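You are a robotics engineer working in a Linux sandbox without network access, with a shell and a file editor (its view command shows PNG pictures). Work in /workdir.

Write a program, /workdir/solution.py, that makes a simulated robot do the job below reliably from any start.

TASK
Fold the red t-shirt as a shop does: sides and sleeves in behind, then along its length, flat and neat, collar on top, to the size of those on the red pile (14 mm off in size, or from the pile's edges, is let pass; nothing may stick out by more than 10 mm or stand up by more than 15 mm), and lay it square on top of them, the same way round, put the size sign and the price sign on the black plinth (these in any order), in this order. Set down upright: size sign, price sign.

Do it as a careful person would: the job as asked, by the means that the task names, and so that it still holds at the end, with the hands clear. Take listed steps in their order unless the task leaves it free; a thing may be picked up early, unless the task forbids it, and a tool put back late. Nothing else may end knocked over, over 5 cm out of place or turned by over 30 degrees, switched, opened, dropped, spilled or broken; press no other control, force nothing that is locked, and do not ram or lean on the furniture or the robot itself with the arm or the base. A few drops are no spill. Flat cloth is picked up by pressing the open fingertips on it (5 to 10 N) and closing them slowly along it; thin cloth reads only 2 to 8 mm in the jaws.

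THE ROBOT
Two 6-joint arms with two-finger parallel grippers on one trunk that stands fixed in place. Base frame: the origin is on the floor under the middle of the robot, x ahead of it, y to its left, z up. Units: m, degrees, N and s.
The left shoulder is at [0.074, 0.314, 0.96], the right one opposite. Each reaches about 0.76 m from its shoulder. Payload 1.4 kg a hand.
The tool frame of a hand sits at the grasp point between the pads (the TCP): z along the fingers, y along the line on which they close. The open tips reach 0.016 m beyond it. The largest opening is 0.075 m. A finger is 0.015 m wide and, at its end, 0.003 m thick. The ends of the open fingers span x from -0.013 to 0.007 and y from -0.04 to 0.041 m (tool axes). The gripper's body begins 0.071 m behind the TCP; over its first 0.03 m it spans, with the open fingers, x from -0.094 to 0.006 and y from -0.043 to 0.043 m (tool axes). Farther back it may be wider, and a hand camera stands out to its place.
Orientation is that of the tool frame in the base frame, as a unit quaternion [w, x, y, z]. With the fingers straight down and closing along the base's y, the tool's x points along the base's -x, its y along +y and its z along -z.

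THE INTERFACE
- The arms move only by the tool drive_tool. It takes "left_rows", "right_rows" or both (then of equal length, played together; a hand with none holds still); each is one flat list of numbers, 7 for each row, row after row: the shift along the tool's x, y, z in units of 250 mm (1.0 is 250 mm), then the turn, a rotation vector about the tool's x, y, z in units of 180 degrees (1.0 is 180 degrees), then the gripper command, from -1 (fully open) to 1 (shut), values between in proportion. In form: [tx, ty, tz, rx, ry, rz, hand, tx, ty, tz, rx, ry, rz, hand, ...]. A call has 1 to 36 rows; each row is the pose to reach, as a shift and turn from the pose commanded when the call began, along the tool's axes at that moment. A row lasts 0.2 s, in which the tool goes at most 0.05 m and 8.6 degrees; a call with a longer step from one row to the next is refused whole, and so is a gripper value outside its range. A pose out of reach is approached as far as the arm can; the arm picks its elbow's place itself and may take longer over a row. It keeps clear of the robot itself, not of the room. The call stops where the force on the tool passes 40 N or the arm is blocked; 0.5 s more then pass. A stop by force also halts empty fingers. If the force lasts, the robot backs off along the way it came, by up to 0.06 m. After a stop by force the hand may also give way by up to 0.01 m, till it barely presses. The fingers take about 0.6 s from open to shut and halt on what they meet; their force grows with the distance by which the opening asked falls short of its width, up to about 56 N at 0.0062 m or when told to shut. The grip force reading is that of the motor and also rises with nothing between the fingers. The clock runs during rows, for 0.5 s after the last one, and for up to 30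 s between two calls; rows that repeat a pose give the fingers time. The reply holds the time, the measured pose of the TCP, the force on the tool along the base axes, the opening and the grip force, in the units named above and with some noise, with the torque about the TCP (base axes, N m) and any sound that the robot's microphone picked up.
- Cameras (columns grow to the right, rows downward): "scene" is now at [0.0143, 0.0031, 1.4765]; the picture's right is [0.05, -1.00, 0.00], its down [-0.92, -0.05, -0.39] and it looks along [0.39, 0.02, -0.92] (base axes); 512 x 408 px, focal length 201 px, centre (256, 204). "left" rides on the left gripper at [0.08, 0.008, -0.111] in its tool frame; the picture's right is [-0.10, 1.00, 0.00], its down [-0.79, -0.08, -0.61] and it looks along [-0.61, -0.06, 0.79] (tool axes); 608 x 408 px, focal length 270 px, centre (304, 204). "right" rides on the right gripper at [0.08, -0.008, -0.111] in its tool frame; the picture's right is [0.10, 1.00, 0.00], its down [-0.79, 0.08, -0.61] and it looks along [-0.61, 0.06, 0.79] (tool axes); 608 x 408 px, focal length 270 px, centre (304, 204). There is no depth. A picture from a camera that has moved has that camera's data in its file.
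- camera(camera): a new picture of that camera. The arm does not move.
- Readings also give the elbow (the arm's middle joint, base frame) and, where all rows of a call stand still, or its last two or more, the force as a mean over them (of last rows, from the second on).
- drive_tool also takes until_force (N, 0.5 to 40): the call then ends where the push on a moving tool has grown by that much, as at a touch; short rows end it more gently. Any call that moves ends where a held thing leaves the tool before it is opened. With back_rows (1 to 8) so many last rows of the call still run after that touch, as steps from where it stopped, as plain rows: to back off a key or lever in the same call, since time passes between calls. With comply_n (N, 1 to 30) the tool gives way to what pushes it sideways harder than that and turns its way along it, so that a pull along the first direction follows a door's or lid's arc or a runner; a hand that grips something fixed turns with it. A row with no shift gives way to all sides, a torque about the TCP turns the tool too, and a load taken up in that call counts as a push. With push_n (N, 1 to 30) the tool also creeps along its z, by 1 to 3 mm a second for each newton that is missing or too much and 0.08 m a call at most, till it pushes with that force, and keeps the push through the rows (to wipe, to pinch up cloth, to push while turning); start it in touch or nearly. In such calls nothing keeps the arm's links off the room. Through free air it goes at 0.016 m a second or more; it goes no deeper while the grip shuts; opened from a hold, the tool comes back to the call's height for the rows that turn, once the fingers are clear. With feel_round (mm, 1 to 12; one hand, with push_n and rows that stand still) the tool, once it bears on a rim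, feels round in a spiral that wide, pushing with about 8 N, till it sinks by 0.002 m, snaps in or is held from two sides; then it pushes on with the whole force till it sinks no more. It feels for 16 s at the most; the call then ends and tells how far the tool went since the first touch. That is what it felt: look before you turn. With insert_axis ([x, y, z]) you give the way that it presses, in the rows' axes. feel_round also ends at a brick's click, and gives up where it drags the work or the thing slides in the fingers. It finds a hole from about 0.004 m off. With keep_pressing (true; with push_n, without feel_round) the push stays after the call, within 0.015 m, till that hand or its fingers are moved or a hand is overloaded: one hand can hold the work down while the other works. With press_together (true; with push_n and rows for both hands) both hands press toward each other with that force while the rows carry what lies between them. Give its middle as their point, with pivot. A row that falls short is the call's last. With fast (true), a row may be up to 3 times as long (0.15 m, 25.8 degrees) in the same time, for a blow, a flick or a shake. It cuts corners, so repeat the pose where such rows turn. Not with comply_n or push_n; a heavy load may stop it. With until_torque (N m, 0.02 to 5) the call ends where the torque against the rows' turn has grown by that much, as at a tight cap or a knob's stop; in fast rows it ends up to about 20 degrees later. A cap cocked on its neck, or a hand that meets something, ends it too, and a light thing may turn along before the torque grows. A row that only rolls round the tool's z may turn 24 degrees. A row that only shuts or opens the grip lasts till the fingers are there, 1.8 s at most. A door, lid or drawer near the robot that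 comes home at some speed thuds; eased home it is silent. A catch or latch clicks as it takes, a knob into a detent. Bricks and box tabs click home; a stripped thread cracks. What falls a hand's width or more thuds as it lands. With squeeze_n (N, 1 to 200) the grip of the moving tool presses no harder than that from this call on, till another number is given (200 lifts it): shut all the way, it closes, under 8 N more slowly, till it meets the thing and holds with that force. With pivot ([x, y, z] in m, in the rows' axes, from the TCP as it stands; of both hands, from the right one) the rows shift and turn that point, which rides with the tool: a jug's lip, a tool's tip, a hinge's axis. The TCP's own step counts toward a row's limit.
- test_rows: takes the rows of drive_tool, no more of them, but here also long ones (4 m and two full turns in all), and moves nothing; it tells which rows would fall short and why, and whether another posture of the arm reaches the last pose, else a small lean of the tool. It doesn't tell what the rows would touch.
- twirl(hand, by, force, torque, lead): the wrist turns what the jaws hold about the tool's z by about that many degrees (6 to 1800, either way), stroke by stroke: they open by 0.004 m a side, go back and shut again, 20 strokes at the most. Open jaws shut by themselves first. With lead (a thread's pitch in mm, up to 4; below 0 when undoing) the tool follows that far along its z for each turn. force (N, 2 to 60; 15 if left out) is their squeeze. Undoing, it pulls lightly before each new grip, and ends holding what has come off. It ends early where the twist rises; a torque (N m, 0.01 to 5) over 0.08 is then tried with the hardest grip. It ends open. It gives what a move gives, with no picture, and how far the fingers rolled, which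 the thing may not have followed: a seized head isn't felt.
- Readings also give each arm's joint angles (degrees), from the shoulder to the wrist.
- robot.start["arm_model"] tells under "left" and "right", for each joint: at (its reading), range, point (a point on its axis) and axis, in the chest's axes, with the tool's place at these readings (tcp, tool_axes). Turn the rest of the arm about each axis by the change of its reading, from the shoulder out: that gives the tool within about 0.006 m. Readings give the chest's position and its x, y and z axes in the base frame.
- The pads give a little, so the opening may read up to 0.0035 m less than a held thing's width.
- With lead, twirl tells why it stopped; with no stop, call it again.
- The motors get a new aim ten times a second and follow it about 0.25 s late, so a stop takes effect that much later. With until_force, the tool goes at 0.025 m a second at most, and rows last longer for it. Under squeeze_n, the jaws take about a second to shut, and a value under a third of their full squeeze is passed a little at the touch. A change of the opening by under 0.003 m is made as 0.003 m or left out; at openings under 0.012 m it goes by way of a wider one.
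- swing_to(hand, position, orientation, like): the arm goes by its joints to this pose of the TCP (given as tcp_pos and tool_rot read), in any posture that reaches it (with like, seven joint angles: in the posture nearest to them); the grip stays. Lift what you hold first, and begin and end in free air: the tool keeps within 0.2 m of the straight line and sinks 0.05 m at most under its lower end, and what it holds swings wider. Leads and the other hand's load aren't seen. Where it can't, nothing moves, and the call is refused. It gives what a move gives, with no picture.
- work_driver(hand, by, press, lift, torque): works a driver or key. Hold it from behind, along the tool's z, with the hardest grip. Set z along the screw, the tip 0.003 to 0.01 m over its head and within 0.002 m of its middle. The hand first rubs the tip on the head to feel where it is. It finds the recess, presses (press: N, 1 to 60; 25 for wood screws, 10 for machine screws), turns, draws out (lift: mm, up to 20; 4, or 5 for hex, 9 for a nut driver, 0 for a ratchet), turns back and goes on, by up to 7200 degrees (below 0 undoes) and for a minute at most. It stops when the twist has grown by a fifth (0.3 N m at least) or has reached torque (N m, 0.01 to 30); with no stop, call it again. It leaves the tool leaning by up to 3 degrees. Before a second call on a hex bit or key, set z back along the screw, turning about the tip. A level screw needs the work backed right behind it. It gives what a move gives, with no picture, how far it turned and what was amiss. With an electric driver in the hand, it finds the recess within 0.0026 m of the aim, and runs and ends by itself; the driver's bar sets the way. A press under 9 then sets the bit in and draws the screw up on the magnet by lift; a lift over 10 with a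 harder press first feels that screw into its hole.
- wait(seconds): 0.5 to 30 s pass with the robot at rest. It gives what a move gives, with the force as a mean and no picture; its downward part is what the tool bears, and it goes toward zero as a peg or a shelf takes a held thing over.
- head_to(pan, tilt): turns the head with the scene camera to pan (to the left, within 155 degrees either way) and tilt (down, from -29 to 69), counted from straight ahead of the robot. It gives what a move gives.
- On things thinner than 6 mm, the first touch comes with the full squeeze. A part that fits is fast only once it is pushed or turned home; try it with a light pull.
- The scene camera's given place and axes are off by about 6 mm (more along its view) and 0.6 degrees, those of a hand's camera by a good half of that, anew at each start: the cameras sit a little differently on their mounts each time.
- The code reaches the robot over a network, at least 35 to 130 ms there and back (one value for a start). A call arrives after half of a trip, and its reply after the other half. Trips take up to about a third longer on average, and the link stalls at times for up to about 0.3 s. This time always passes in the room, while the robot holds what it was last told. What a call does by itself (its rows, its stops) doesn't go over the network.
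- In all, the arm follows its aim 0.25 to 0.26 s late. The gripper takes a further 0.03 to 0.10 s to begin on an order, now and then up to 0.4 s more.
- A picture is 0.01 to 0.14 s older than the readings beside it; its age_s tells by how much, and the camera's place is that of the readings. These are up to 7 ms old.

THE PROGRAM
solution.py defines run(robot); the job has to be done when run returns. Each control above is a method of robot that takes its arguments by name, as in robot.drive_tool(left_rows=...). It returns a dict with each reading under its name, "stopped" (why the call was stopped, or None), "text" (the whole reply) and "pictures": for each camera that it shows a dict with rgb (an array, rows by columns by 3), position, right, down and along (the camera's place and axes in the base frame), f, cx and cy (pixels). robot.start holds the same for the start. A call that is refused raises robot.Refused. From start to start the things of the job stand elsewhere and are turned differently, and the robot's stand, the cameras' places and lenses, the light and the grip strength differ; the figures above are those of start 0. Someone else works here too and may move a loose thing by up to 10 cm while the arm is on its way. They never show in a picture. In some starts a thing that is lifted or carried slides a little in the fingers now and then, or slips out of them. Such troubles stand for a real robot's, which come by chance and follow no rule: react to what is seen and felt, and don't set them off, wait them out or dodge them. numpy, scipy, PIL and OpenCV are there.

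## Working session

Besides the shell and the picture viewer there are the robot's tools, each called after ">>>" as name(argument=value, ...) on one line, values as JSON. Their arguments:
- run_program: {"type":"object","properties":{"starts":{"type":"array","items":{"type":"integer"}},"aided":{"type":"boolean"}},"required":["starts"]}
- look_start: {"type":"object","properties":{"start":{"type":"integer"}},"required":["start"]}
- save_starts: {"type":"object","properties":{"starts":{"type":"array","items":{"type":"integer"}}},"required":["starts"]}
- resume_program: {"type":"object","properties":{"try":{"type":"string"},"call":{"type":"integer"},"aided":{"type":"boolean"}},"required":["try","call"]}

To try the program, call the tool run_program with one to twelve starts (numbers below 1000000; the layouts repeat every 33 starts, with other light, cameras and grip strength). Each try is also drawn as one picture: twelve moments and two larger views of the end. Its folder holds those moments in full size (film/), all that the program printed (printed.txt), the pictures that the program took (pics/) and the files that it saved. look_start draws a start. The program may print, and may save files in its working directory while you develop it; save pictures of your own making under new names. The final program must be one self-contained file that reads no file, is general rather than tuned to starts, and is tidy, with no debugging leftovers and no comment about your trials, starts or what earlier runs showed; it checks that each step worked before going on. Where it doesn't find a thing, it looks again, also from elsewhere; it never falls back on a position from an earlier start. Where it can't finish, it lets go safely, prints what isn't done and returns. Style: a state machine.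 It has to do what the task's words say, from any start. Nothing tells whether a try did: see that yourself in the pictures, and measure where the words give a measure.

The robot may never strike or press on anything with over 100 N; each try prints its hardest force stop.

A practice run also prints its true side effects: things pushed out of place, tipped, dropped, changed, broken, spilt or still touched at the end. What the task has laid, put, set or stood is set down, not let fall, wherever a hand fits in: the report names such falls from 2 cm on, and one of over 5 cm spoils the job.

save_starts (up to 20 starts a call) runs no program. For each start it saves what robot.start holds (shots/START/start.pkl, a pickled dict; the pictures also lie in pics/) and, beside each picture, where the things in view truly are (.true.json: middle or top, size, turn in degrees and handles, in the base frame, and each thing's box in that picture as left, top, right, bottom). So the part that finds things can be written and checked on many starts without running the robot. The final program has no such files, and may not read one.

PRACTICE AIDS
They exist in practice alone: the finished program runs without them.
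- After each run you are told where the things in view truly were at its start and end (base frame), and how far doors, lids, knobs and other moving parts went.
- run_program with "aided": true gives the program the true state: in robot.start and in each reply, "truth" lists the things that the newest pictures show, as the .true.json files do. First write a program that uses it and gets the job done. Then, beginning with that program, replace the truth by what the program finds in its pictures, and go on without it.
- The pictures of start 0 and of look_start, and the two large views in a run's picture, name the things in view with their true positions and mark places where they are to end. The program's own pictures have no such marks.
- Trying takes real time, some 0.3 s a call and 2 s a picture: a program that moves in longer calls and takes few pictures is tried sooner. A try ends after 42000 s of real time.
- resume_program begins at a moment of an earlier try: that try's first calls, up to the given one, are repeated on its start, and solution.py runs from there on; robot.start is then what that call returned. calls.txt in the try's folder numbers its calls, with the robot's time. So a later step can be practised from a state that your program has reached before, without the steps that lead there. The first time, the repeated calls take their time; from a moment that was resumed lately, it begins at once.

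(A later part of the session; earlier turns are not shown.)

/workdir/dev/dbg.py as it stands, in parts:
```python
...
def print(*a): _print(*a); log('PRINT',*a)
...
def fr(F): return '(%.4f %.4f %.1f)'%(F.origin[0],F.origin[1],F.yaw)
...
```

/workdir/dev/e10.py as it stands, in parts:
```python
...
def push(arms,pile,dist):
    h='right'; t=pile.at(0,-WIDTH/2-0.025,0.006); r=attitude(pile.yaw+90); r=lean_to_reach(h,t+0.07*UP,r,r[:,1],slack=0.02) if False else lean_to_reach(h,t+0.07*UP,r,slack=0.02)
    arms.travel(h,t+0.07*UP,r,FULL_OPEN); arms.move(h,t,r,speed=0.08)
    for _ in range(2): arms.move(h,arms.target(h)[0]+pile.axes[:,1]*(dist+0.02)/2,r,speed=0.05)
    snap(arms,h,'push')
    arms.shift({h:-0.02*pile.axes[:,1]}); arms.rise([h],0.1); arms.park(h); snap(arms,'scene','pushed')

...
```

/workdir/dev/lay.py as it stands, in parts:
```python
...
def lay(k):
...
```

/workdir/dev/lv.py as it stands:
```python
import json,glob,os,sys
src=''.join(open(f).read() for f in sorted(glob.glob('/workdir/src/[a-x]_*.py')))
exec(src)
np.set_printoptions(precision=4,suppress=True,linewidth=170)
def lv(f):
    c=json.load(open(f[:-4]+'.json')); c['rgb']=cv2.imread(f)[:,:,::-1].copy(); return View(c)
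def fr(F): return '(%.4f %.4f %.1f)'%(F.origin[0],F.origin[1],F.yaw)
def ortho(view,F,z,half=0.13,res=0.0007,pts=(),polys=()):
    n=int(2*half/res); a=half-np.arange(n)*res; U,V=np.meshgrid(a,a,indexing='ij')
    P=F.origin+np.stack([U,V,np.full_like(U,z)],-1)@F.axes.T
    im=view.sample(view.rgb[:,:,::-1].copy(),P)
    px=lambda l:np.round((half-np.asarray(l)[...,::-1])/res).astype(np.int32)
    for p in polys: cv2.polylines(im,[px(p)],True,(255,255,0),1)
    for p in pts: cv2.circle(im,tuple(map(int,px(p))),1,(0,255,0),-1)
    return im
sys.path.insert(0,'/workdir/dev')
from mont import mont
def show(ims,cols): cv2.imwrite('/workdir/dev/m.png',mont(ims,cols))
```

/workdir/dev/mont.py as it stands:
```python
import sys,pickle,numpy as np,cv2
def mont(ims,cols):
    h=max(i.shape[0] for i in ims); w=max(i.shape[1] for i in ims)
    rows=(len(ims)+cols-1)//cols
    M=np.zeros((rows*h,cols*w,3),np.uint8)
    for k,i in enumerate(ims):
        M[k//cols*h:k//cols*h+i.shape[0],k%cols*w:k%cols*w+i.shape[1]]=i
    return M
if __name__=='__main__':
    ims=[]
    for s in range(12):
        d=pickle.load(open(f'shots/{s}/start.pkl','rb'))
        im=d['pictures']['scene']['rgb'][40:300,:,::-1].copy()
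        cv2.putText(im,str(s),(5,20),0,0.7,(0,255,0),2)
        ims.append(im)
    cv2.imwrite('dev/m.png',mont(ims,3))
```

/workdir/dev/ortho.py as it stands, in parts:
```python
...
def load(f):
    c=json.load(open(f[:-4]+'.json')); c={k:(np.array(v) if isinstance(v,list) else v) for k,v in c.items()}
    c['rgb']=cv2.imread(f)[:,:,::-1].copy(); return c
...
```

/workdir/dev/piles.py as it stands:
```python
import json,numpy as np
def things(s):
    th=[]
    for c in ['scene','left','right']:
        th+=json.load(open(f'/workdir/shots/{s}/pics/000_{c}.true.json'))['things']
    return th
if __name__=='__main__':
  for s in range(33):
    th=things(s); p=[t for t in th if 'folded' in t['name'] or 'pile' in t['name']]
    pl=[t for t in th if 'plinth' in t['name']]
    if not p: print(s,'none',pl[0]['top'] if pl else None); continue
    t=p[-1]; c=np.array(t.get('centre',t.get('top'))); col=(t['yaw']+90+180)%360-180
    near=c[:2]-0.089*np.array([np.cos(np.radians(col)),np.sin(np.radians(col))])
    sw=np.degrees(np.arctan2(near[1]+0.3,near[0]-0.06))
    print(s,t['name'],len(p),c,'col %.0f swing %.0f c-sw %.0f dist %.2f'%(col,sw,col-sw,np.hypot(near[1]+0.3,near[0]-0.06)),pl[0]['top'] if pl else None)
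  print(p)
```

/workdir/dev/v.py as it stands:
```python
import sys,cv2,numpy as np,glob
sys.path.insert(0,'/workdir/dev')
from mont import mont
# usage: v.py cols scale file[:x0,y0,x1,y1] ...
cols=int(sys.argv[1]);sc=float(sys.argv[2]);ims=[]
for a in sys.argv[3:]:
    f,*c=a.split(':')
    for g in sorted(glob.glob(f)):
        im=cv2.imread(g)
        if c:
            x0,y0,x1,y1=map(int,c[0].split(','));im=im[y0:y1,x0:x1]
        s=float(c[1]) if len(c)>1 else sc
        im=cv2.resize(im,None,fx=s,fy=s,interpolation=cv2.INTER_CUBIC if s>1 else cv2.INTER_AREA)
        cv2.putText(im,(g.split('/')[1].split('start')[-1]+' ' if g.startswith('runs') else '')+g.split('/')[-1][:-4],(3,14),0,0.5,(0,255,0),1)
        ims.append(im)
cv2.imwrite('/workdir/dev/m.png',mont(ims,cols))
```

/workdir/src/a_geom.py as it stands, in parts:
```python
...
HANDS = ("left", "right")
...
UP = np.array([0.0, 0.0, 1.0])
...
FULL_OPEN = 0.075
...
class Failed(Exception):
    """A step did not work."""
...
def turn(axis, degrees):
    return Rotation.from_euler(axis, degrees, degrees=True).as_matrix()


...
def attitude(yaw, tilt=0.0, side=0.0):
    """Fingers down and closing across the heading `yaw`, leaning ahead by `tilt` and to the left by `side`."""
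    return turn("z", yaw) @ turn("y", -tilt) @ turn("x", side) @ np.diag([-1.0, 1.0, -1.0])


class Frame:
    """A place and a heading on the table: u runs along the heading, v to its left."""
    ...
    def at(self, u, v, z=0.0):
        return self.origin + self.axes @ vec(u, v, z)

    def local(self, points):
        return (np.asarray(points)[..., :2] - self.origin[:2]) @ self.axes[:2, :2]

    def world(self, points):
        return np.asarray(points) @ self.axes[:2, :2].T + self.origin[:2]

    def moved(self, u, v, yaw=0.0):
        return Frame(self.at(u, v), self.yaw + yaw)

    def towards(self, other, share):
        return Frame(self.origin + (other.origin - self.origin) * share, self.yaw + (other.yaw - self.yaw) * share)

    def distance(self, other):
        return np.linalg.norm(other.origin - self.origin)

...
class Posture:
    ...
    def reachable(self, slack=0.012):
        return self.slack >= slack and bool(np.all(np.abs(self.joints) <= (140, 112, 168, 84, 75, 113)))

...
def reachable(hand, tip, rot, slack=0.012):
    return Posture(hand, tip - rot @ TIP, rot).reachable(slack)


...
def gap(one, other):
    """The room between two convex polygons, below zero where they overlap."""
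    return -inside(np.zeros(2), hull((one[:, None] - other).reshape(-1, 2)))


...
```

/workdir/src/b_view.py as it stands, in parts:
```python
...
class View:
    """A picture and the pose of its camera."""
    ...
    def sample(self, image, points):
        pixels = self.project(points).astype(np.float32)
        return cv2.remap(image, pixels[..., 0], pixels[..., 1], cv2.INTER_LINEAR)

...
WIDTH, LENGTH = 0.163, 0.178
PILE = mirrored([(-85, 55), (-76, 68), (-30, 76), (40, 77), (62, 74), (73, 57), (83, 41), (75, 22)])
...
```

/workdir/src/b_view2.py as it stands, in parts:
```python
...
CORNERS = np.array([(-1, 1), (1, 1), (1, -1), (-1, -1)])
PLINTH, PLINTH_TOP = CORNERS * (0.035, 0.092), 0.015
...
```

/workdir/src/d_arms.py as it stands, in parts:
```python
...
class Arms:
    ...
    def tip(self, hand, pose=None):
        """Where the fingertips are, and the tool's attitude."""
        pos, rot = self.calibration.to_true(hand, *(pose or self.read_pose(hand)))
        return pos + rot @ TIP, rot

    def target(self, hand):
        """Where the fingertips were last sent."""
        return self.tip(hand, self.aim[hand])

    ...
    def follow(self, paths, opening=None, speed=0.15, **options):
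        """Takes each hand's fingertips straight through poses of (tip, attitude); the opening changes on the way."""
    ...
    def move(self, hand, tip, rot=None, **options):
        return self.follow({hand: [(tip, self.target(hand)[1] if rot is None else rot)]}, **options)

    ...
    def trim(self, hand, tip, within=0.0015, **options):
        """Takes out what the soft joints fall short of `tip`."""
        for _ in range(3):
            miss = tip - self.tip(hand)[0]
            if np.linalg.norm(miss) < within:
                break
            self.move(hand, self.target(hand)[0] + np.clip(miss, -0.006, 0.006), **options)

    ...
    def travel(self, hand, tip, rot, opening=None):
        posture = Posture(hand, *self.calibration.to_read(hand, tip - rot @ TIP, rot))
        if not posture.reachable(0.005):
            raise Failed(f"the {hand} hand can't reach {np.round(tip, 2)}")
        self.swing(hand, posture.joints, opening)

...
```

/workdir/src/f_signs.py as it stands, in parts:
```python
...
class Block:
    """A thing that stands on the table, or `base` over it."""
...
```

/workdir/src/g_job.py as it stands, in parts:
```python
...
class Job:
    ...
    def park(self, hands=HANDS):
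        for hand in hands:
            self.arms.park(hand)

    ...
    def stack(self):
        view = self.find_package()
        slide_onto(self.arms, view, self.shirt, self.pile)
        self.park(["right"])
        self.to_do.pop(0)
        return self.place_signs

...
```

View /workdir/dev/m.png

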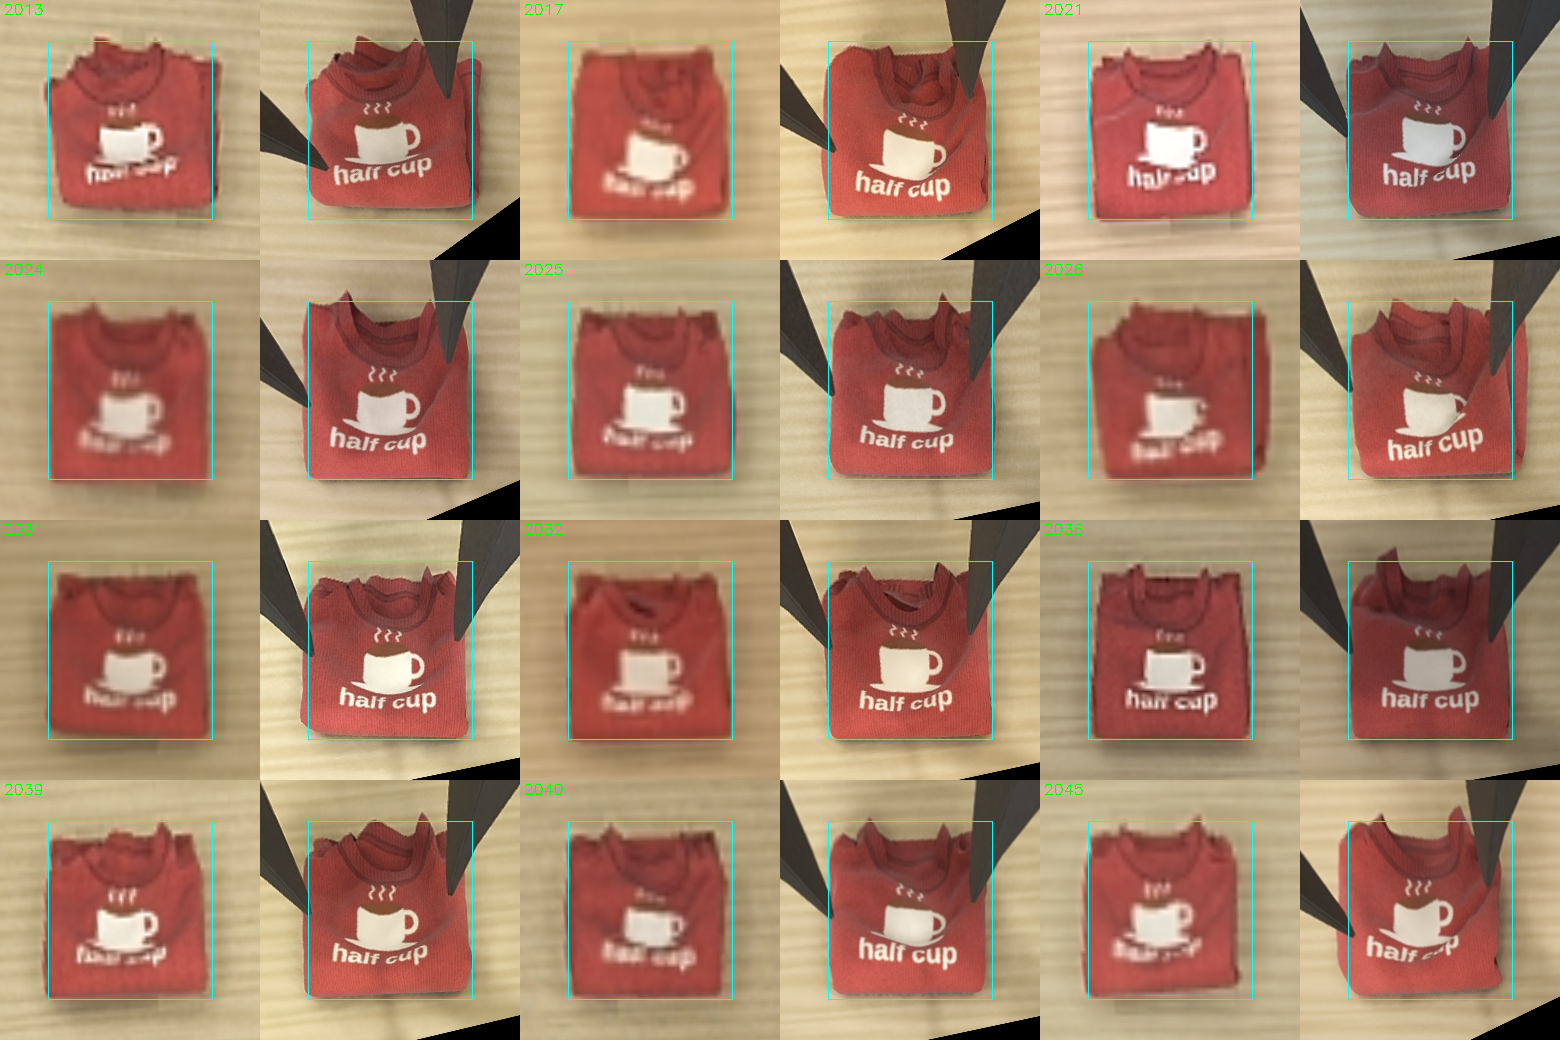

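```bash
cd /workdir; ls runs | grep '^016'; diff <(cat runs/016_start*/solution.py | tail -110) /dev/null | cut -c3- | tail -110
```

```text
016_start229
import os
STARTS=[[0.2837, 0.5717, 0.9529, 0.2706, -0.0386, 0.9528], [0.2627, 0.465, 0.9527, 0.3092, -0.1258, 0.9528], [0.3018, 0.2535, 0.9526, 0.271, -0.038, 0.9523], [0.2418, 0.484, 0.9947, 0.3116, -0.1209, 0.9526], [0.2962, 0.5597, 0.9504, 0.3238, -0.0749, 0.9528], [0.3171, 0.2347, 0.9523, 0.2691, -0.0476, 0.9525], [0.2754, 0.446, 0.9517, 0.3596, -0.1631, 0.9527], [0.2704, 0.4466, 0.9771, 0.2535, -0.1001, 1.0156], [0.2689, 0.4486, 0.9746, 0.3356, -0.2083, 0.9916], [0.3613, 0.1593, 0.9524, 0.3097, -0.1227, 0.9523], [0.259, 0.4713, 0.9524, 0.3106, -0.1197, 0.9532], [0.2043, 0.5155, 1.0173, 0.2682, -0.053, 0.99], [0.1956, 0.523, 1.0189, 0.2735, -0.0126, 0.9526], [0.2599, 0.4667, 0.9851, 0.3187, -0.099, 0.9529], [0.3405, 0.5087, 0.9516, 0.2848, -0.1738, 1.0223], [0.2995, 0.1465, 1.0016, 0.2629, -0.0734, 0.9819], [0.3204, 0.2309, 0.9893, 0.2701, -0.0404, 0.9529], [0.3212, 0.2297, 0.989, 0.3132, -0.1143, 0.9528], [0.3161, 0.1073, 0.9526, 0.2579, -0.0879, 1.0172], [0.3075, 0.1316, 0.9526, 0.358, -0.1664, 0.9526], [0.2822, 0.4315, 1.0134, 0.3285, -0.2192, 0.9525], [0.2898, 0.1653, 0.9863, 0.2643, -0.0722, 1.0041], [0.3475, 0.1863, 0.9525, 0.3227, -0.0891, 0.9526], [0.3438, 0.1928, 0.9527, 0.3213, -0.0862, 0.9531], [0.239, 0.486, 1.0262, 0.2658, -0.0683, 0.9903], [0.2748, 0.4418, 1.0188, 0.3802, -0.2326, 0.9527], [0.3633, 0.4701, 0.9503, 0.306, -0.2498, 1.0243], [0.3579, 0.3735, 0.9525, 0.273, -0.0185, 0.9849], [0.3171, 0.1026, 0.9527, 0.349, -0.1812, 0.9528], [0.2882, 0.1679, 0.9993, 0.3263, -0.0739, 0.9526], [0.2307, 0.4991, 0.9758, 0.2691, -0.0456, 0.9523], [0.2215, 0.5039, 0.9752, 0.2713, -0.0271, 0.9526], [0.1927, 0.522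, 1.0281, 0.2721, -0.0238, 0.9528]]
def layout(robot):
    p=np.r_[robot.start['left_tcp_pos'],robot.start['right_tcp_pos']]
    return int(np.argmin(np.linalg.norm(np.array(STARTS)-p,axis=1)))
def number(): return int(os.getcwd().split('start')[-1])
def sideview(arms,hand,aim,yaw,name,dist=0.13,h=0.045):
    tip=aim-turn('z',yaw)[:,0]*dist+UP*h; rot=attitude(yaw,47)
    arms.travel(hand,tip+UP*0.07,rot,FULL_OPEN); arms.move(hand,tip,rot); v=snap(arms,hand,name); arms.move(hand,tip+UP*0.07,rot); return v

def profile(arms,shirt,name,cam='scene',v=None):
    v=v or snap(arms,cam,name); l=shirt.local(v.lift(v.cloth_edges(),0.005)); out=[]
    for s in (1,-1):
        row=[]
        for u in (0.02,0.07,0.12,0.17,0.22,0.27,0.31):
            m=(np.abs(l[:,0]-u)<0.012)&(l[:,1]*s>0.04)&(l[:,1]*s<0.16)
            row.append(np.median(l[m,1]*s)*1000 if m.sum()>2 else np.nan)
        out.append(row)
    out=np.array(out); f=lambda r:' '.join('%4.0f'%x for x in r)
    log('  PROF %-14s'%name,'L',f(out[0]),'| R',f(out[1]),'| W',f(out.sum(0)))
def look(self,cam): return snap(self,cam,'look')
Arms.look=look

def truth_frames(arms,shirt):
    true=Frame((0.3275,0.0375),-3.1)
    pile=Frame(shirt.at(*true.local(vec(0.522,-0.304))),-6+shirt.yaw-true.yaw); log('pile',fr(pile)); return pile

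def resumed(robot,logfile):
    arms=Arms(robot)
    for line in open('/workdir/runs/'+logfile+'/log.txt'):
        if line.startswith('CAL'): load_cal(arms,eval(line[4:]))
    for h in HANDS: arms.aim[h]=forward(h,PARK*(SIGN[h],1,1,1,1,1))
    return arms
def counter():
    try: k=int(open('/workdir/dev/counter').read())
    except Exception: k=0
    open('/workdir/dev/counter','w').write(str(k+1)); return k

def overview(arms,F,name,u=0.17,hand='left',z=0.16):
    s=SIGN[hand]; c=F.at(u,0,z); yaw=bearing(c-arm_base(hand)); tip=c+turn('z',yaw)[:,0]*0.04; rot=attitude(yaw,least_tilt(hand,tip,yaw,0.025)+2)
    arms.travel(hand,tip,rot,FULL_OPEN); snap(arms,hand,name)

def find_package(arms,strip):
    v=arms.look('scene'); l=strip.local(v.lift(v.cloth_edges(),0.008))
    m=(np.abs(l[:,1])<0.06)&(np.abs(l[:,0]-0.16)<0.06); sl,off,sc=fit_line(l[m,1],l[m,0])
    L=side_line(l,1,(0.2,0.3)); Rr=side_line(l,-1,(0.2,0.3)); mid=(L[1]+L[0]*0.22-Rr[1]-Rr[0]*0.22)/2
    log('package fold %.1f slope %.3f mid %.1f'%(off*1000,sl,mid*1000))
    return strip.moved(off,mid,-np.degrees(sl))

def spin(arms,hand,centre,goal,yaw0,dyaw,height=0.008,opening=0.075):
    rot=attitude(yaw0)
    arms.travel(hand,centre+0.06*UP,lean_to_reach(hand,centre+0.06*UP,rot,slack=0.02),opening)
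    arms.move(hand,centre+0.03*UP,rot,speed=0.08); arms.move(hand,centre+height*UP,rot,speed=0.04)
    path=[(centre+(goal-centre)*s+height*UP,attitude(yaw0+dyaw*s)) for s in np.linspace(0,1,31)[1:]]
    path=[(t,lean_to_reach(hand,t,r)) for t,r in path]
    arms.follow({hand:path[:15]}); snap(arms,'scene','half'); arms.follow({hand:path[15:]})
    arms.rise([hand],0.08)

def flip(arms,pk,near,vg=0.058,tilt=33,opening=0.03,hang=0.19,top=0.0,spread=0.006):
    """pk: origin at the middle of the fold edge, heading into the package. near: the same for where it is to lie"""
    log('FLIP',{k:v for k,v in locals().items() if isinstance(v,(float,int,str,tuple))})
    inward=pk.axes[:,0]; yaw=wrap(pk.yaw+180)
    rots={h:attitude(yaw-90*SIGN[h],tilt) for h in HANDS}
    grips={h:(pk.at(0,-vg*SIGN[h]),inward,lean_to_reach(h,pk.at(0,-vg*SIGN[h],0.05),rots[h],slack=0.02)) for h in HANDS}
    if not pinch(arms,grips,opening): raise Failed('fold pinch')
    snap(arms,'right','grip')
    g={h:pk.local(arms.tip(h)[0]) for h in HANDS}; log(' g',g); u0=np.mean([g[h][0] for h in HANDS]); half=(g['right'][1]-g['left'][1])/2+spread
    def poses(F,u,z,yaw):
        out={}
        for h in HANDS:
            t=F.at(u,0,z)+turn('z',yaw)[:,1]*half*SIGN[h]; out[h]=(t,lean_to_reach(h,t,attitude(yaw-90*SIGN[h],tilt),slack=0.016))
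        return out
    def go(pp,speed): arms.follow({h:[p[h] for p in pp] for h in HANDS},speed=speed)
    go([poses(pk,u0+0.08*(1-np.cos(a)),hang*np.sin(a),yaw) for a in np.linspace(0,np.pi/2,7)[1:]],0.1)
    snap(arms,'scene','hang'); snap(arms,'right','hang')
    go([poses(near,0.2,top+hang,near.yaw)],0.1)
    go([poses(near,u,top+z,near.yaw) for u,z in ((0.18,0.15),(0.12,0.115),(0.07,0.07),(0.035,0.035),(0.012,0.018))],0.1)
    snap(arms,'right','laid')
    arms.grip(HANDS,0.03,2)
    arms.shift({h:-0.03*near.axes[:,0]+0.01*UP for h in HANDS},speed=0.05); arms.rise(HANDS,top+0.1)
    for h in HANDS: arms.park(h)

def push(arms,pile,dist):
    h='right'; t=pile.at(0,-WIDTH/2-0.025,0.006); r=attitude(pile.yaw+90); r=lean_to_reach(h,t+0.07*UP,r,r[:,1],slack=0.02) if False else lean_to_reach(h,t+0.07*UP,r,slack=0.02)
    arms.travel(h,t+0.07*UP,r,FULL_OPEN); arms.move(h,t,r,speed=0.08)
    for _ in range(2): arms.move(h,arms.target(h)[0]+pile.axes[:,1]*(dist+0.02)/2,r,speed=0.05)
    snap(arms,h,'push')
    arms.shift({h:-0.02*pile.axes[:,1]}); arms.rise([h],0.1); arms.park(h); snap(arms,'scene','pushed')

def run(robot):
    k=counter()
    arms=resumed(robot,'013_start229')
    try:
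        pile=Frame((0.5321,-0.3053),-6.4)
        pk=find_package(arms,Frame((0.3426,0.0433),-4.0).moved(-0.1525,0))
        c=pk.at(0.08,0); goal=vec(0.43,0.06,TABLE)
        spin(arms,'left',c,goal,-125,180-pk.yaw)
        overview(arms,Frame(goal,0),'spun',0); arms.park('left'); snap(arms,'scene','spun')
        push(arms,pile,0.06)
        pk=Frame(goal,180).moved(-0.08,0)
        v=arms.look('scene'); l=pk.local(v.lift(v.cloth_edges(),0.012))
        m=(np.abs(l[:,1])<0.055)&(np.abs(l[:,0])<0.04); sl,off,sc=fit_line(l[m,1],l[m,0])
        L=side_line(l,1,(0.02,0.12)); Rr=side_line(l,-1,(0.02,0.12)); mid=(L[1]+L[0]*0.04-Rr[1]-Rr[0]*0.04)/2
        pk=pk.moved(off,mid,-np.degrees(sl)); log('pk',fr(pk),sl,off,mid)
        near=Frame((0.33,0.0),0)
        flip(arms,pk,near)
        snap(arms,'scene','final'); overview(arms,near,'final',0.09)
        tip=vec(0.40,0.19,TABLE+0.10); arms.travel('left',tip,attitude(-90,40)); snap(arms,'left','side')
    except Exception as e:
        import traceback; log(traceback.format_exc())
```

```bash
cd /workdir; ls runs/016_start*/; python3 dev/v.py 2 1 runs/016_start*/film/*1[01]*.png; ls runs/046_start2021/film
```

```text
calls.txt
film
film.png
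log.txt
pics
printed.txt
solution.py
v01_look_s.json
v01_look_s.png
v02_half_s.json
v02_half_s.png
v03_spun_l.json
v03_spun_l.png
v04_spun_s.json
v04_spun_s.png
v05_push_r.json
v05_push_r.png
v06_pushed_s.json
v06_pushed_s.png
v07_look_s.json
v07_look_s.png
v08_grip_r.json
v08_grip_r.png
v09_hang_s.json
v09_hang_s.png
v10_hang_r.json
v10_hang_r.png
v11_laid_r.json
v11_laid_r.png
v12_final_s.json
v12_final_s.png
v13_final_l.json
v13_final_l.png
v14_side_l.json
v14_side_l.png
00_0s.png
01_66s.png
02_134s.png
03_227s.png
04_342s.png
05_407s.png
06_460s.png
07_488s.png
08_501s.png
09_513s.png
10_521s.png
11_540s.png
```

```bash
cd /workdir; cp -r src old/src046; cat > src/e_pile.py <<'E'


# ---------------------------------------------------------------- sliding the pile

PILE_BOX = CORNERS * (LENGTH, WIDTH) / 2
PILE_GYRATION = 0.09  # turning the pile by a radian is as hard as sliding it this far
MOST_SLANT, MOST_OFFSET = 20, 0.04  # of a push, against the normal and the middle of the side that it bears on
STROKE, PUSH_LEAD = 0.16, 0.003  # the longest push between two looks, and how far the fingers bear ahead of their tips


class Push:
    """A push on the left or the right side of the lowest shirt, which takes the pile on an arc from start to end."""

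    def __init__(self, start, end):
        self.start, self.end = start, end
        self.turn = end.yaw - start.yaw
        ahead, aside = 2 * start.towards(end, 0.5).local(end.origin) + 1e-9
        self.length, self.side = np.hypot(ahead, aside), -np.sign(aside)
        self.offset = (PILE_GYRATION**2 * np.radians(self.turn) + self.side * WIDTH / 2 * ahead) / aside
        self.strain = max(abs(np.degrees(np.arctan(ahead / aside))) / MOST_SLANT, abs(self.offset) / MOST_OFFSET)

    def frame(self, share):
        scale = share * np.sinc(share * self.turn / 360) / np.sinc(self.turn / 360)
        chord = turn("z", (share - 1) * self.turn / 2) @ (self.end.origin - self.start.origin)
        return Frame(self.start.origin + scale * chord, self.start.yaw + share * self.turn)

    def frames(self):
        return [self.frame(share) for share in np.linspace(0, 1, int(self.length / 0.02) + 2)]


def plan_push(pile, goal, blocks):
    """The next push: straight to the goal, or the first of two that get there best without touching the blocks."""
    def clearance(frame):
        return min(gap(frame.world(PILE), block.outline) for block in blocks)

    def cost(pushes):
        return sum(push.length * (1 + 0.2 * push.strain**2 + 20 * max(push.strain - 1, 0)) + 0.02 for push in pushes)

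    plans = [[Push(pile, goal)]]
    for length, side, slant, offset in itertools.product((0.015, 0.03, 0.05, 0.08, 0.12, 0.16, 0.22), (-1, 1),
                                                         np.linspace(-1, 1, 7) * MOST_SLANT,
                                                         np.linspace(-1, 1, 9) * MOST_OFFSET):
        ahead, aside = length * np.sin(np.radians(slant)), -side * length * np.cos(np.radians(slant))
        half = np.degrees(offset * aside - side * WIDTH / 2 * ahead) / PILE_GYRATION**2 / 2
        via = pile.moved(0, 0, half).moved(ahead, aside, half)
        plans.append([Push(pile, via), Push(via, goal)])
    least = min(clearance(pile), clearance(goal), 0.015) - 0.003
    for plan in sorted(plans, key=cost)[:200]:
        if all(clearance(frame) > least for push in plan for frame in push.frames()):
            return Push(pile, plan[0].frame(1 / np.ceil(plan[0].length / STROKE)))
    raise Failed("there is no way to slide the pile")


def push_poses(push):
    """A hand, its opening and its poses for the push. The fingers lean so that only their tips bear, both low down."""
    offset = np.clip(push.offset, -MOST_OFFSET, MOST_OFFSET)
    frames = push.frames()
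    places = [(frames[0], 0.025, 0.06), (frames[0], 0.025, 0)] + [(frame, PUSH_LEAD, 0) for frame in frames]
    places += [(frames[-1], 0.025, 0), (frames[-1], 0.025, 0.06)]
    for lean, tilt, hand in itertools.product(sorted(range(-40, 41, 4), key=abs), (28, 36, 20, 44), HANDS[::-1]):
        slope = abs(attitude(0, tilt, lean)[2, 1])
        opening = min(FULL_OPEN, 0.01 / max(slope, 0.01))
        poses = [(frame.at(offset, push.side * (WIDTH / 2 + back), 0.005 + slope * opening / 2 + height),
                  attitude(frame.yaw - push.side * 90, tilt, lean)) for frame, back, height in places]
        if all(reachable(hand, *pose, 0.016) for pose in poses):
            return hand, opening, poses
    raise Failed("no hand can reach the side of the pile")


def push_pile(arms, push):
    hand, opening, (over, beside, *path, back, away) = push_poses(push)
    arms.travel(hand, *over, opening)
    arms.move(hand, beside[0] + 0.004 * UP, speed=0.08)
    arms.trim(hand, beside[0], 0.002)
    droop = (arms.target(hand)[0] - arms.tip(hand)[0]) * UP
    if not arms.follow({hand: [(tip + droop, rot) for tip, rot in path]}, speed=0.06):
        raise Failed("the hand was stopped while sliding the pile")
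    arms.trim(hand, path[-1][0], 0.002)
    arms.follow({hand: [back, away]}, speed=0.1)
    arms.park(hand)
E
cat > dev/h25.py <<'E'
exec(open('/workdir/dev/lay.py').read().split("if __name__")[0])
import time
extra={8:(0.5515,-0.5273,-19),13:(0.6289,-0.39,3.6),18:(0.512,-0.447,18.6),23:(0.445,-0.473,-28),19:(0.5494,-0.465,33.9)}
YG=float(sys.argv[1])
for k in range(33):
    d=lay(k); p=d['pile']
    if k in extra: p=Frame(extra[k][:2],extra[k][2])
    elif abs(p.origin[1]+0.5)<1e-6: continue
    B=[Block(d['plinth'],PLINTH,PLINTH_TOP)]
    G=Frame((max(p.origin[0]-0.2*(YG-p.origin[1]),min(p.origin[0],0.47)),YG),4); out=[]; cur=p; t=time.time()
    for goal in (G,p):
        for i in range(7):
            if cur.distance(goal)<0.004 and abs(cur.yaw-goal.yaw)<1: break
            try:
                P=plan_push(cur,goal,B); h,o,poses=push_poses(P); R=poses[3][1]
            except Failed as e: out.append(str(e)); break
            out.append('%s%+.0f/%.1f/o%.0f'%(h[0],-P.side*P.length*100,P.strain,o*1000)); cur=P.end
        out.append('|')
    print(k,fr(p),'gap %.0f'%(1000*gap(p.world(PILE),B[0].outline)),'%.2f'%G.origin[0],*out,'%.1f'%(time.time()-t))
E
python3 dev/h25.py -0.07
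```

```text
0 (0.5800 -0.2820 -18.0) gap 22 0.54 r+3/1.0/o54 r+10/0.9/o54 r+10/0.9/o75 | l-16/0.3/o50 r-6/1.0/o19 | 0.4
1 (0.4940 -0.4260 -7.0) gap 43 0.47 r+12/0.3/o51 r+12/0.3/o75 r+12/0.3/o75 | l-12/0.3/o75 l-12/0.3/o34 r-12/0.3/o75 | 0.4
2 (0.5250 -0.3370 -9.0) gap 122 0.47 r+14/0.7/o75 r+14/0.7/o75 | l-14/0.7/o75 r-14/0.7/o19 | 0.3
3 (0.5760 -0.3470 2.0) gap 129 0.52 r+14/0.4/o39 r+14/0.4/o75 | l-14/0.4/o75 r-14/0.4/o75 | 0.3
4 (0.5880 -0.2750 7.0) gap 88 0.55 r+10/0.3/o41 r+10/0.3/o75 | l-10/0.3/o75 r-10/0.3/o51 | 0.3
5 (0.5860 -0.3020 -3.0) gap 88 0.54 r+12/0.5/o51 r+12/0.5/o75 | l-12/0.5/o75 r-12/0.5/o31 | 0.3
6 (0.5870 -0.3960 6.0) gap 137 0.52 r+11/0.3/o24 r+11/0.3/o54 r+11/0.3/o75 | l-11/0.3/o75 r-11/0.3/o51 r-11/0.3/o75 | 0.4
8 (0.5515 -0.5273 -19.0) gap -0 0.47 r+11/0.5/o23 no hand can reach the side of the pile | r-11/1.0/o33 | 0.3
9 (0.5670 -0.3830 14.0) gap 61 0.50 no hand can reach the side of the pile | | 0.1
10 (0.5710 -0.4000 -24.0) gap 111 0.51 r+11/0.7/o28 r+12/0.7/o21 r+12/0.5/o18 | l-12/0.5/o75 r-11/0.5/o54 r-11/0.5/o31 | 0.6
11 (0.5790 -0.2720 1.0) gap 83 0.54 r+10/0.4/o54 r+10/0.4/o75 | l-10/0.4/o75 r-10/0.4/o31 | 0.3
12 (0.4740 -0.3120 5.0) gap 25 0.47 r+12/0.2/o51 r+12/0.2/o75 | l-12/0.2/o75 l-12/0.2/o50 | 0.3
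13 (0.6289 -0.3900 3.6) gap 81 0.56 r+11/0.4/o20 r+11/0.4/o33 r+11/0.4/o54 | l-11/0.4/o67 r-11/0.4/o39 r-11/0.4/o54 | 0.5
15 (0.4650 -0.4130 -8.0) gap 16 0.47 r+11/0.2/o75 r+11/0.2/o75 r+11/0.2/o75 | l-11/0.1/o75 l-11/0.1/o50 r-11/0.1/o75 | 0.4
17 (0.5960 -0.3430 -5.0) gap 147 0.54 r+14/0.6/o39 r+14/0.6/o75 | l-14/0.6/o50 r-14/0.6/o39 | 0.4
18 (0.5120 -0.4470 18.6) gap 4 0.47 no hand can reach the side of the pile | | 0.2
19 (0.5494 -0.4650 33.9) gap -12 0.47 there is no way to slide the pile | | 0.1
22 (0.4130 -0.4800 -5.0) gap 17 0.41 no hand can reach the side of the pile | | 0.1
23 (0.4450 -0.4730 -28.0) gap 34 0.45 r+14/0.7/o75 r+14/0.7/o75 r+14/0.7/o75 | l-11/0.0/o75 l-15/0.5/o30 r-15/0.5/o39 | 0.5
25 (0.5020 -0.3930 27.0) gap 41 0.47 no hand can reach the side of the pile | | 0.1
26 (0.4500 -0.4650 -36.0) gap 39 0.45 r+8/0.7/o75 r+11/0.5/o75 r+11/0.5/o75 r+11/0.5/o75 | l-11/0.0/o75 r-14/0.7/o20 r-14/0.7/o20 | 0.6
27 (0.5300 -0.2820 -19.0) gap 72 0.49 r+3/1.0/o75 r+10/0.9/o75 r+10/0.9/o75 | l-16/0.3/o75 r-6/1.0/o18 | 0.4
28 (0.6010 -0.4470 -5.0) gap 102 0.53 r+13/0.6/o23 r+13/0.6/o41 r+13/0.6/o75 | l-13/0.6/o75 r-13/0.6/o39 r-13/0.6/o75 | 0.5
29 (0.4670 -0.4400 -24.0) gap 57 0.47 r+12/0.6/o75 r+12/0.6/o75 r+12/0.6/o75 | l-12/0.5/o75 l-12/0.5/o26 r-12/0.5/o21 | 0.5
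31 (0.5280 -0.3060 -9.0) gap 25 0.48 r+12/0.7/o75 r+12/0.7/o75 | l-12/0.7/o75 l-12/0.7/o24 | 0.3
32 (0.5080 -0.2220 10.0) gap 57 0.48 r+16/0.2/o75 | l-16/0.3/o75 | 0.1
```

```bash
cd /workdir; ls runs/046_start2021/pics | head -50 | tr '\n' ' '; python3 dev/v.py 2 1.3 runs/016_start229/v08_grip_r.png runs/016_start229/v10_hang_r.png runs/016_start229/v11_laid_r.png runs/016_start229/v05_push_r.png runs/016_start229/film/09*.png runs/016_start229/v14_side_l.png
```

```text
000_left.json 000_left.png 000_right.json 000_right.png 000_scene.json 000_scene.png 006_scene.json 006_scene.png 007_scene.json 007_scene.png 010_left.json 010_left.png 012_left.json 012_left.png 014_left.json 014_left.png 017_left.json 017_left.png 019_left.json 019_left.png 021_left.json 021_left.png 024_left.json 024_left.png 026_left.json 026_left.png 031_right.json 031_right.png 033_right.json 033_right.png 036_right.json 036_right.png 038_right.json 038_right.png 040_right.json 040_right.png 043_right.json 043_right.png 045_right.json 045_right.png 047_right.json 047_right.png 050_scene.json 050_scene.png 051_scene.json 051_scene.png 052_scene.json 052_scene.png 053_scene.json 053_scene.png 
```

View /workdir/dev/m.png

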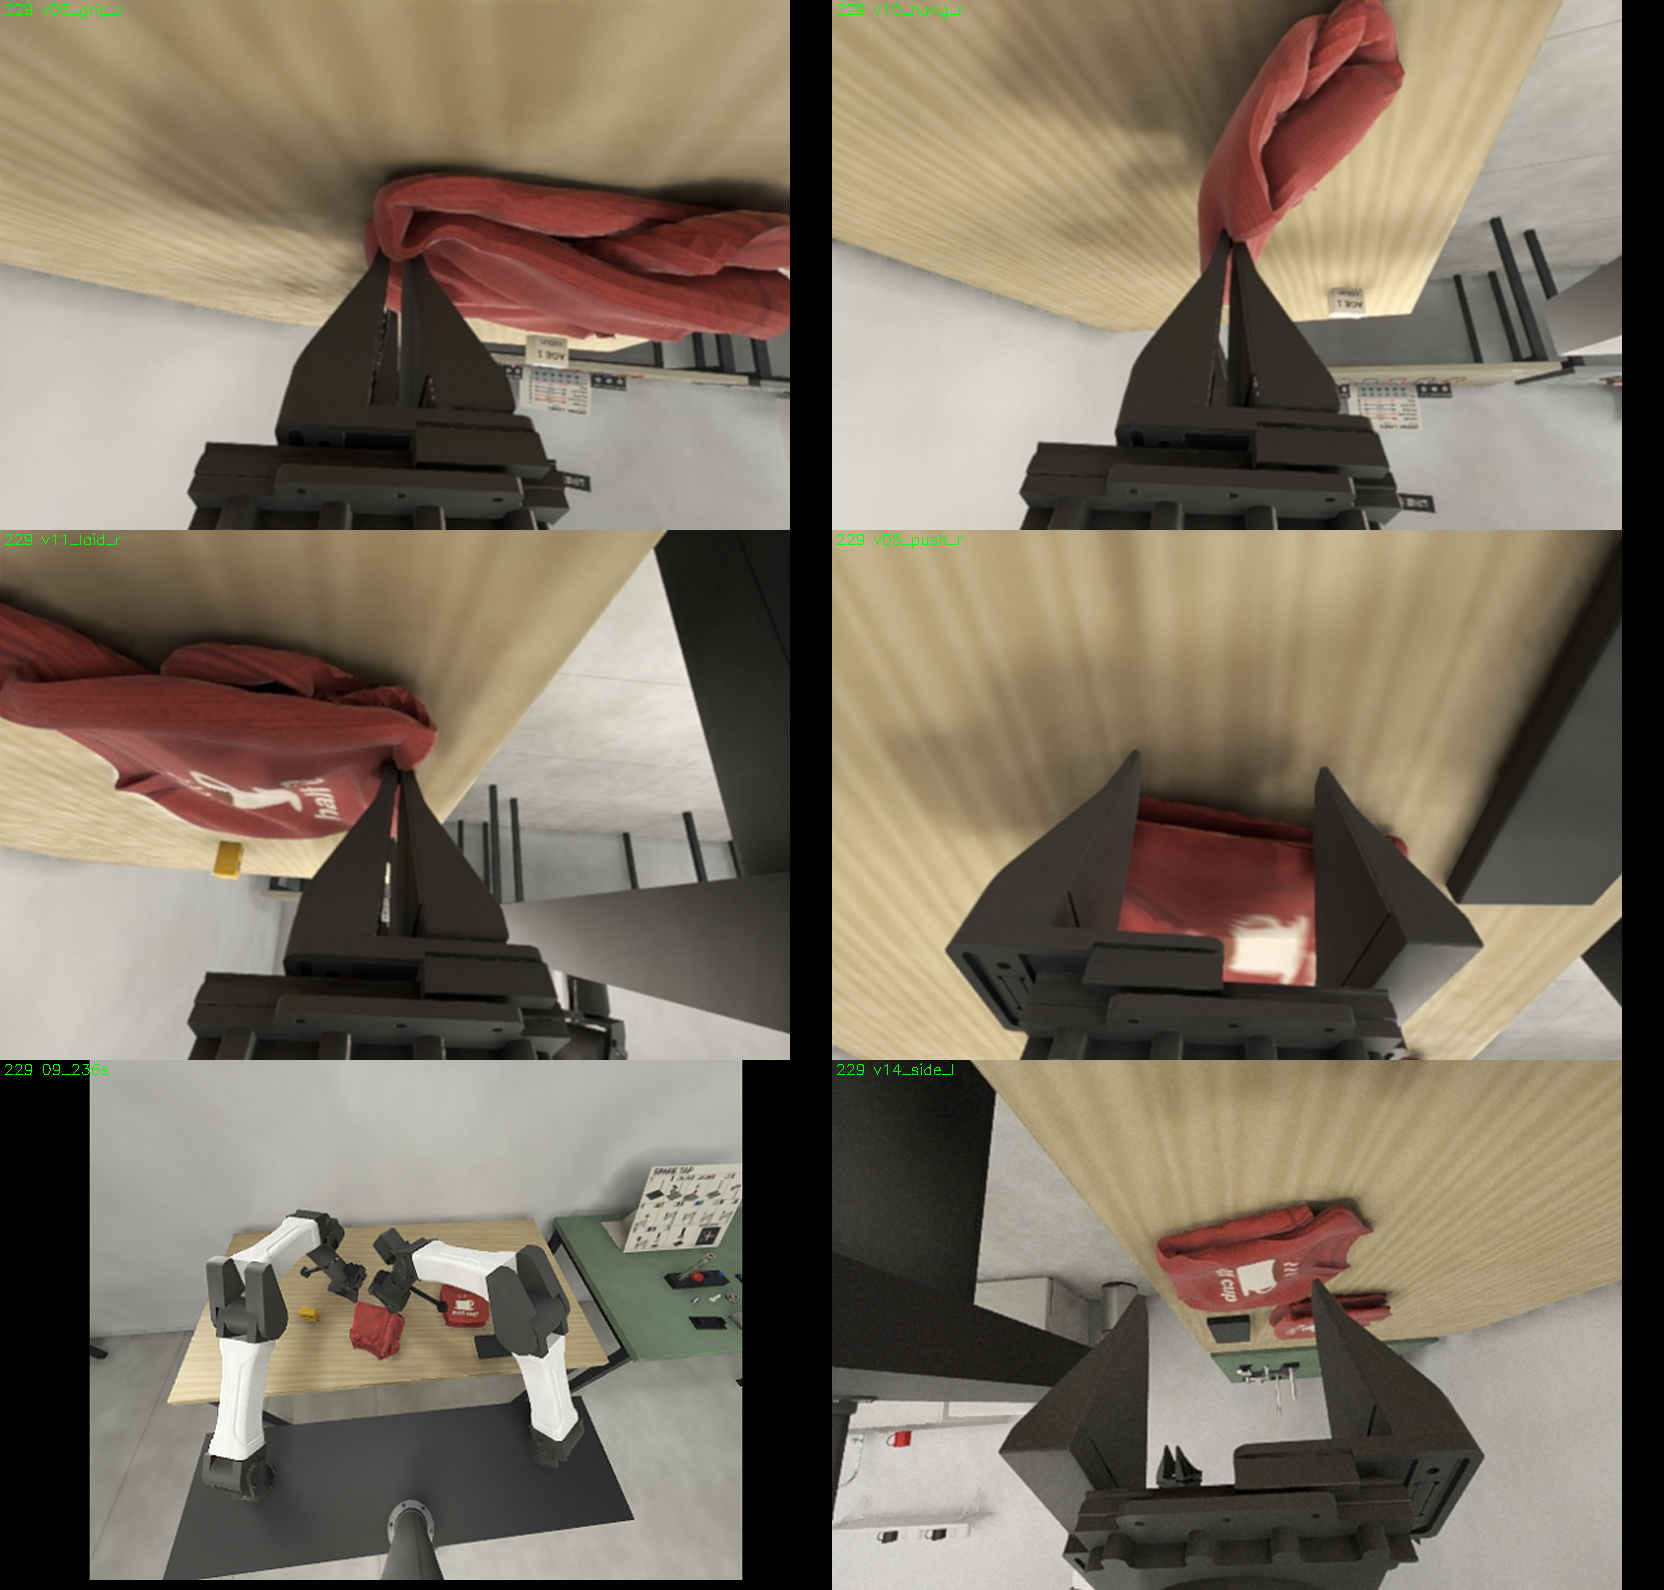

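```bash
cd /workdir; cat > dev/h26.py <<'E'
exec(open('/workdir/dev/lv.py').read())
import pickle
s=pickle.load(open('shots/0/start.pkl','rb')); v=View(s['pictures']['right'])
w,x,y,z=s['right_tool_rot']; R=Rotation.from_quat([x,y,z,w]).as_matrix(); p=np.array(s['right_tcp_pos'])
ims=[]
for yy in (0.0375,-0.0375):
    X,Z=np.meshgrid(np.arange(-0.1,0.02,0.0002),np.arange(-0.09,0.03,0.0002))
    im=v.sample(cv2.convertScaleAbs(v.rgb[:,:,::-1],alpha=2),p+np.stack([X,0*X+yy,Z],-1)@R.T)
    for k in range(0,600,50): im[k,::3]=(0,255,0); im[::3,k]=(0,255,0)
    ims.append(im)
show(ims,2)
E
python3 dev/h26.py
```

```text
(no output)
```

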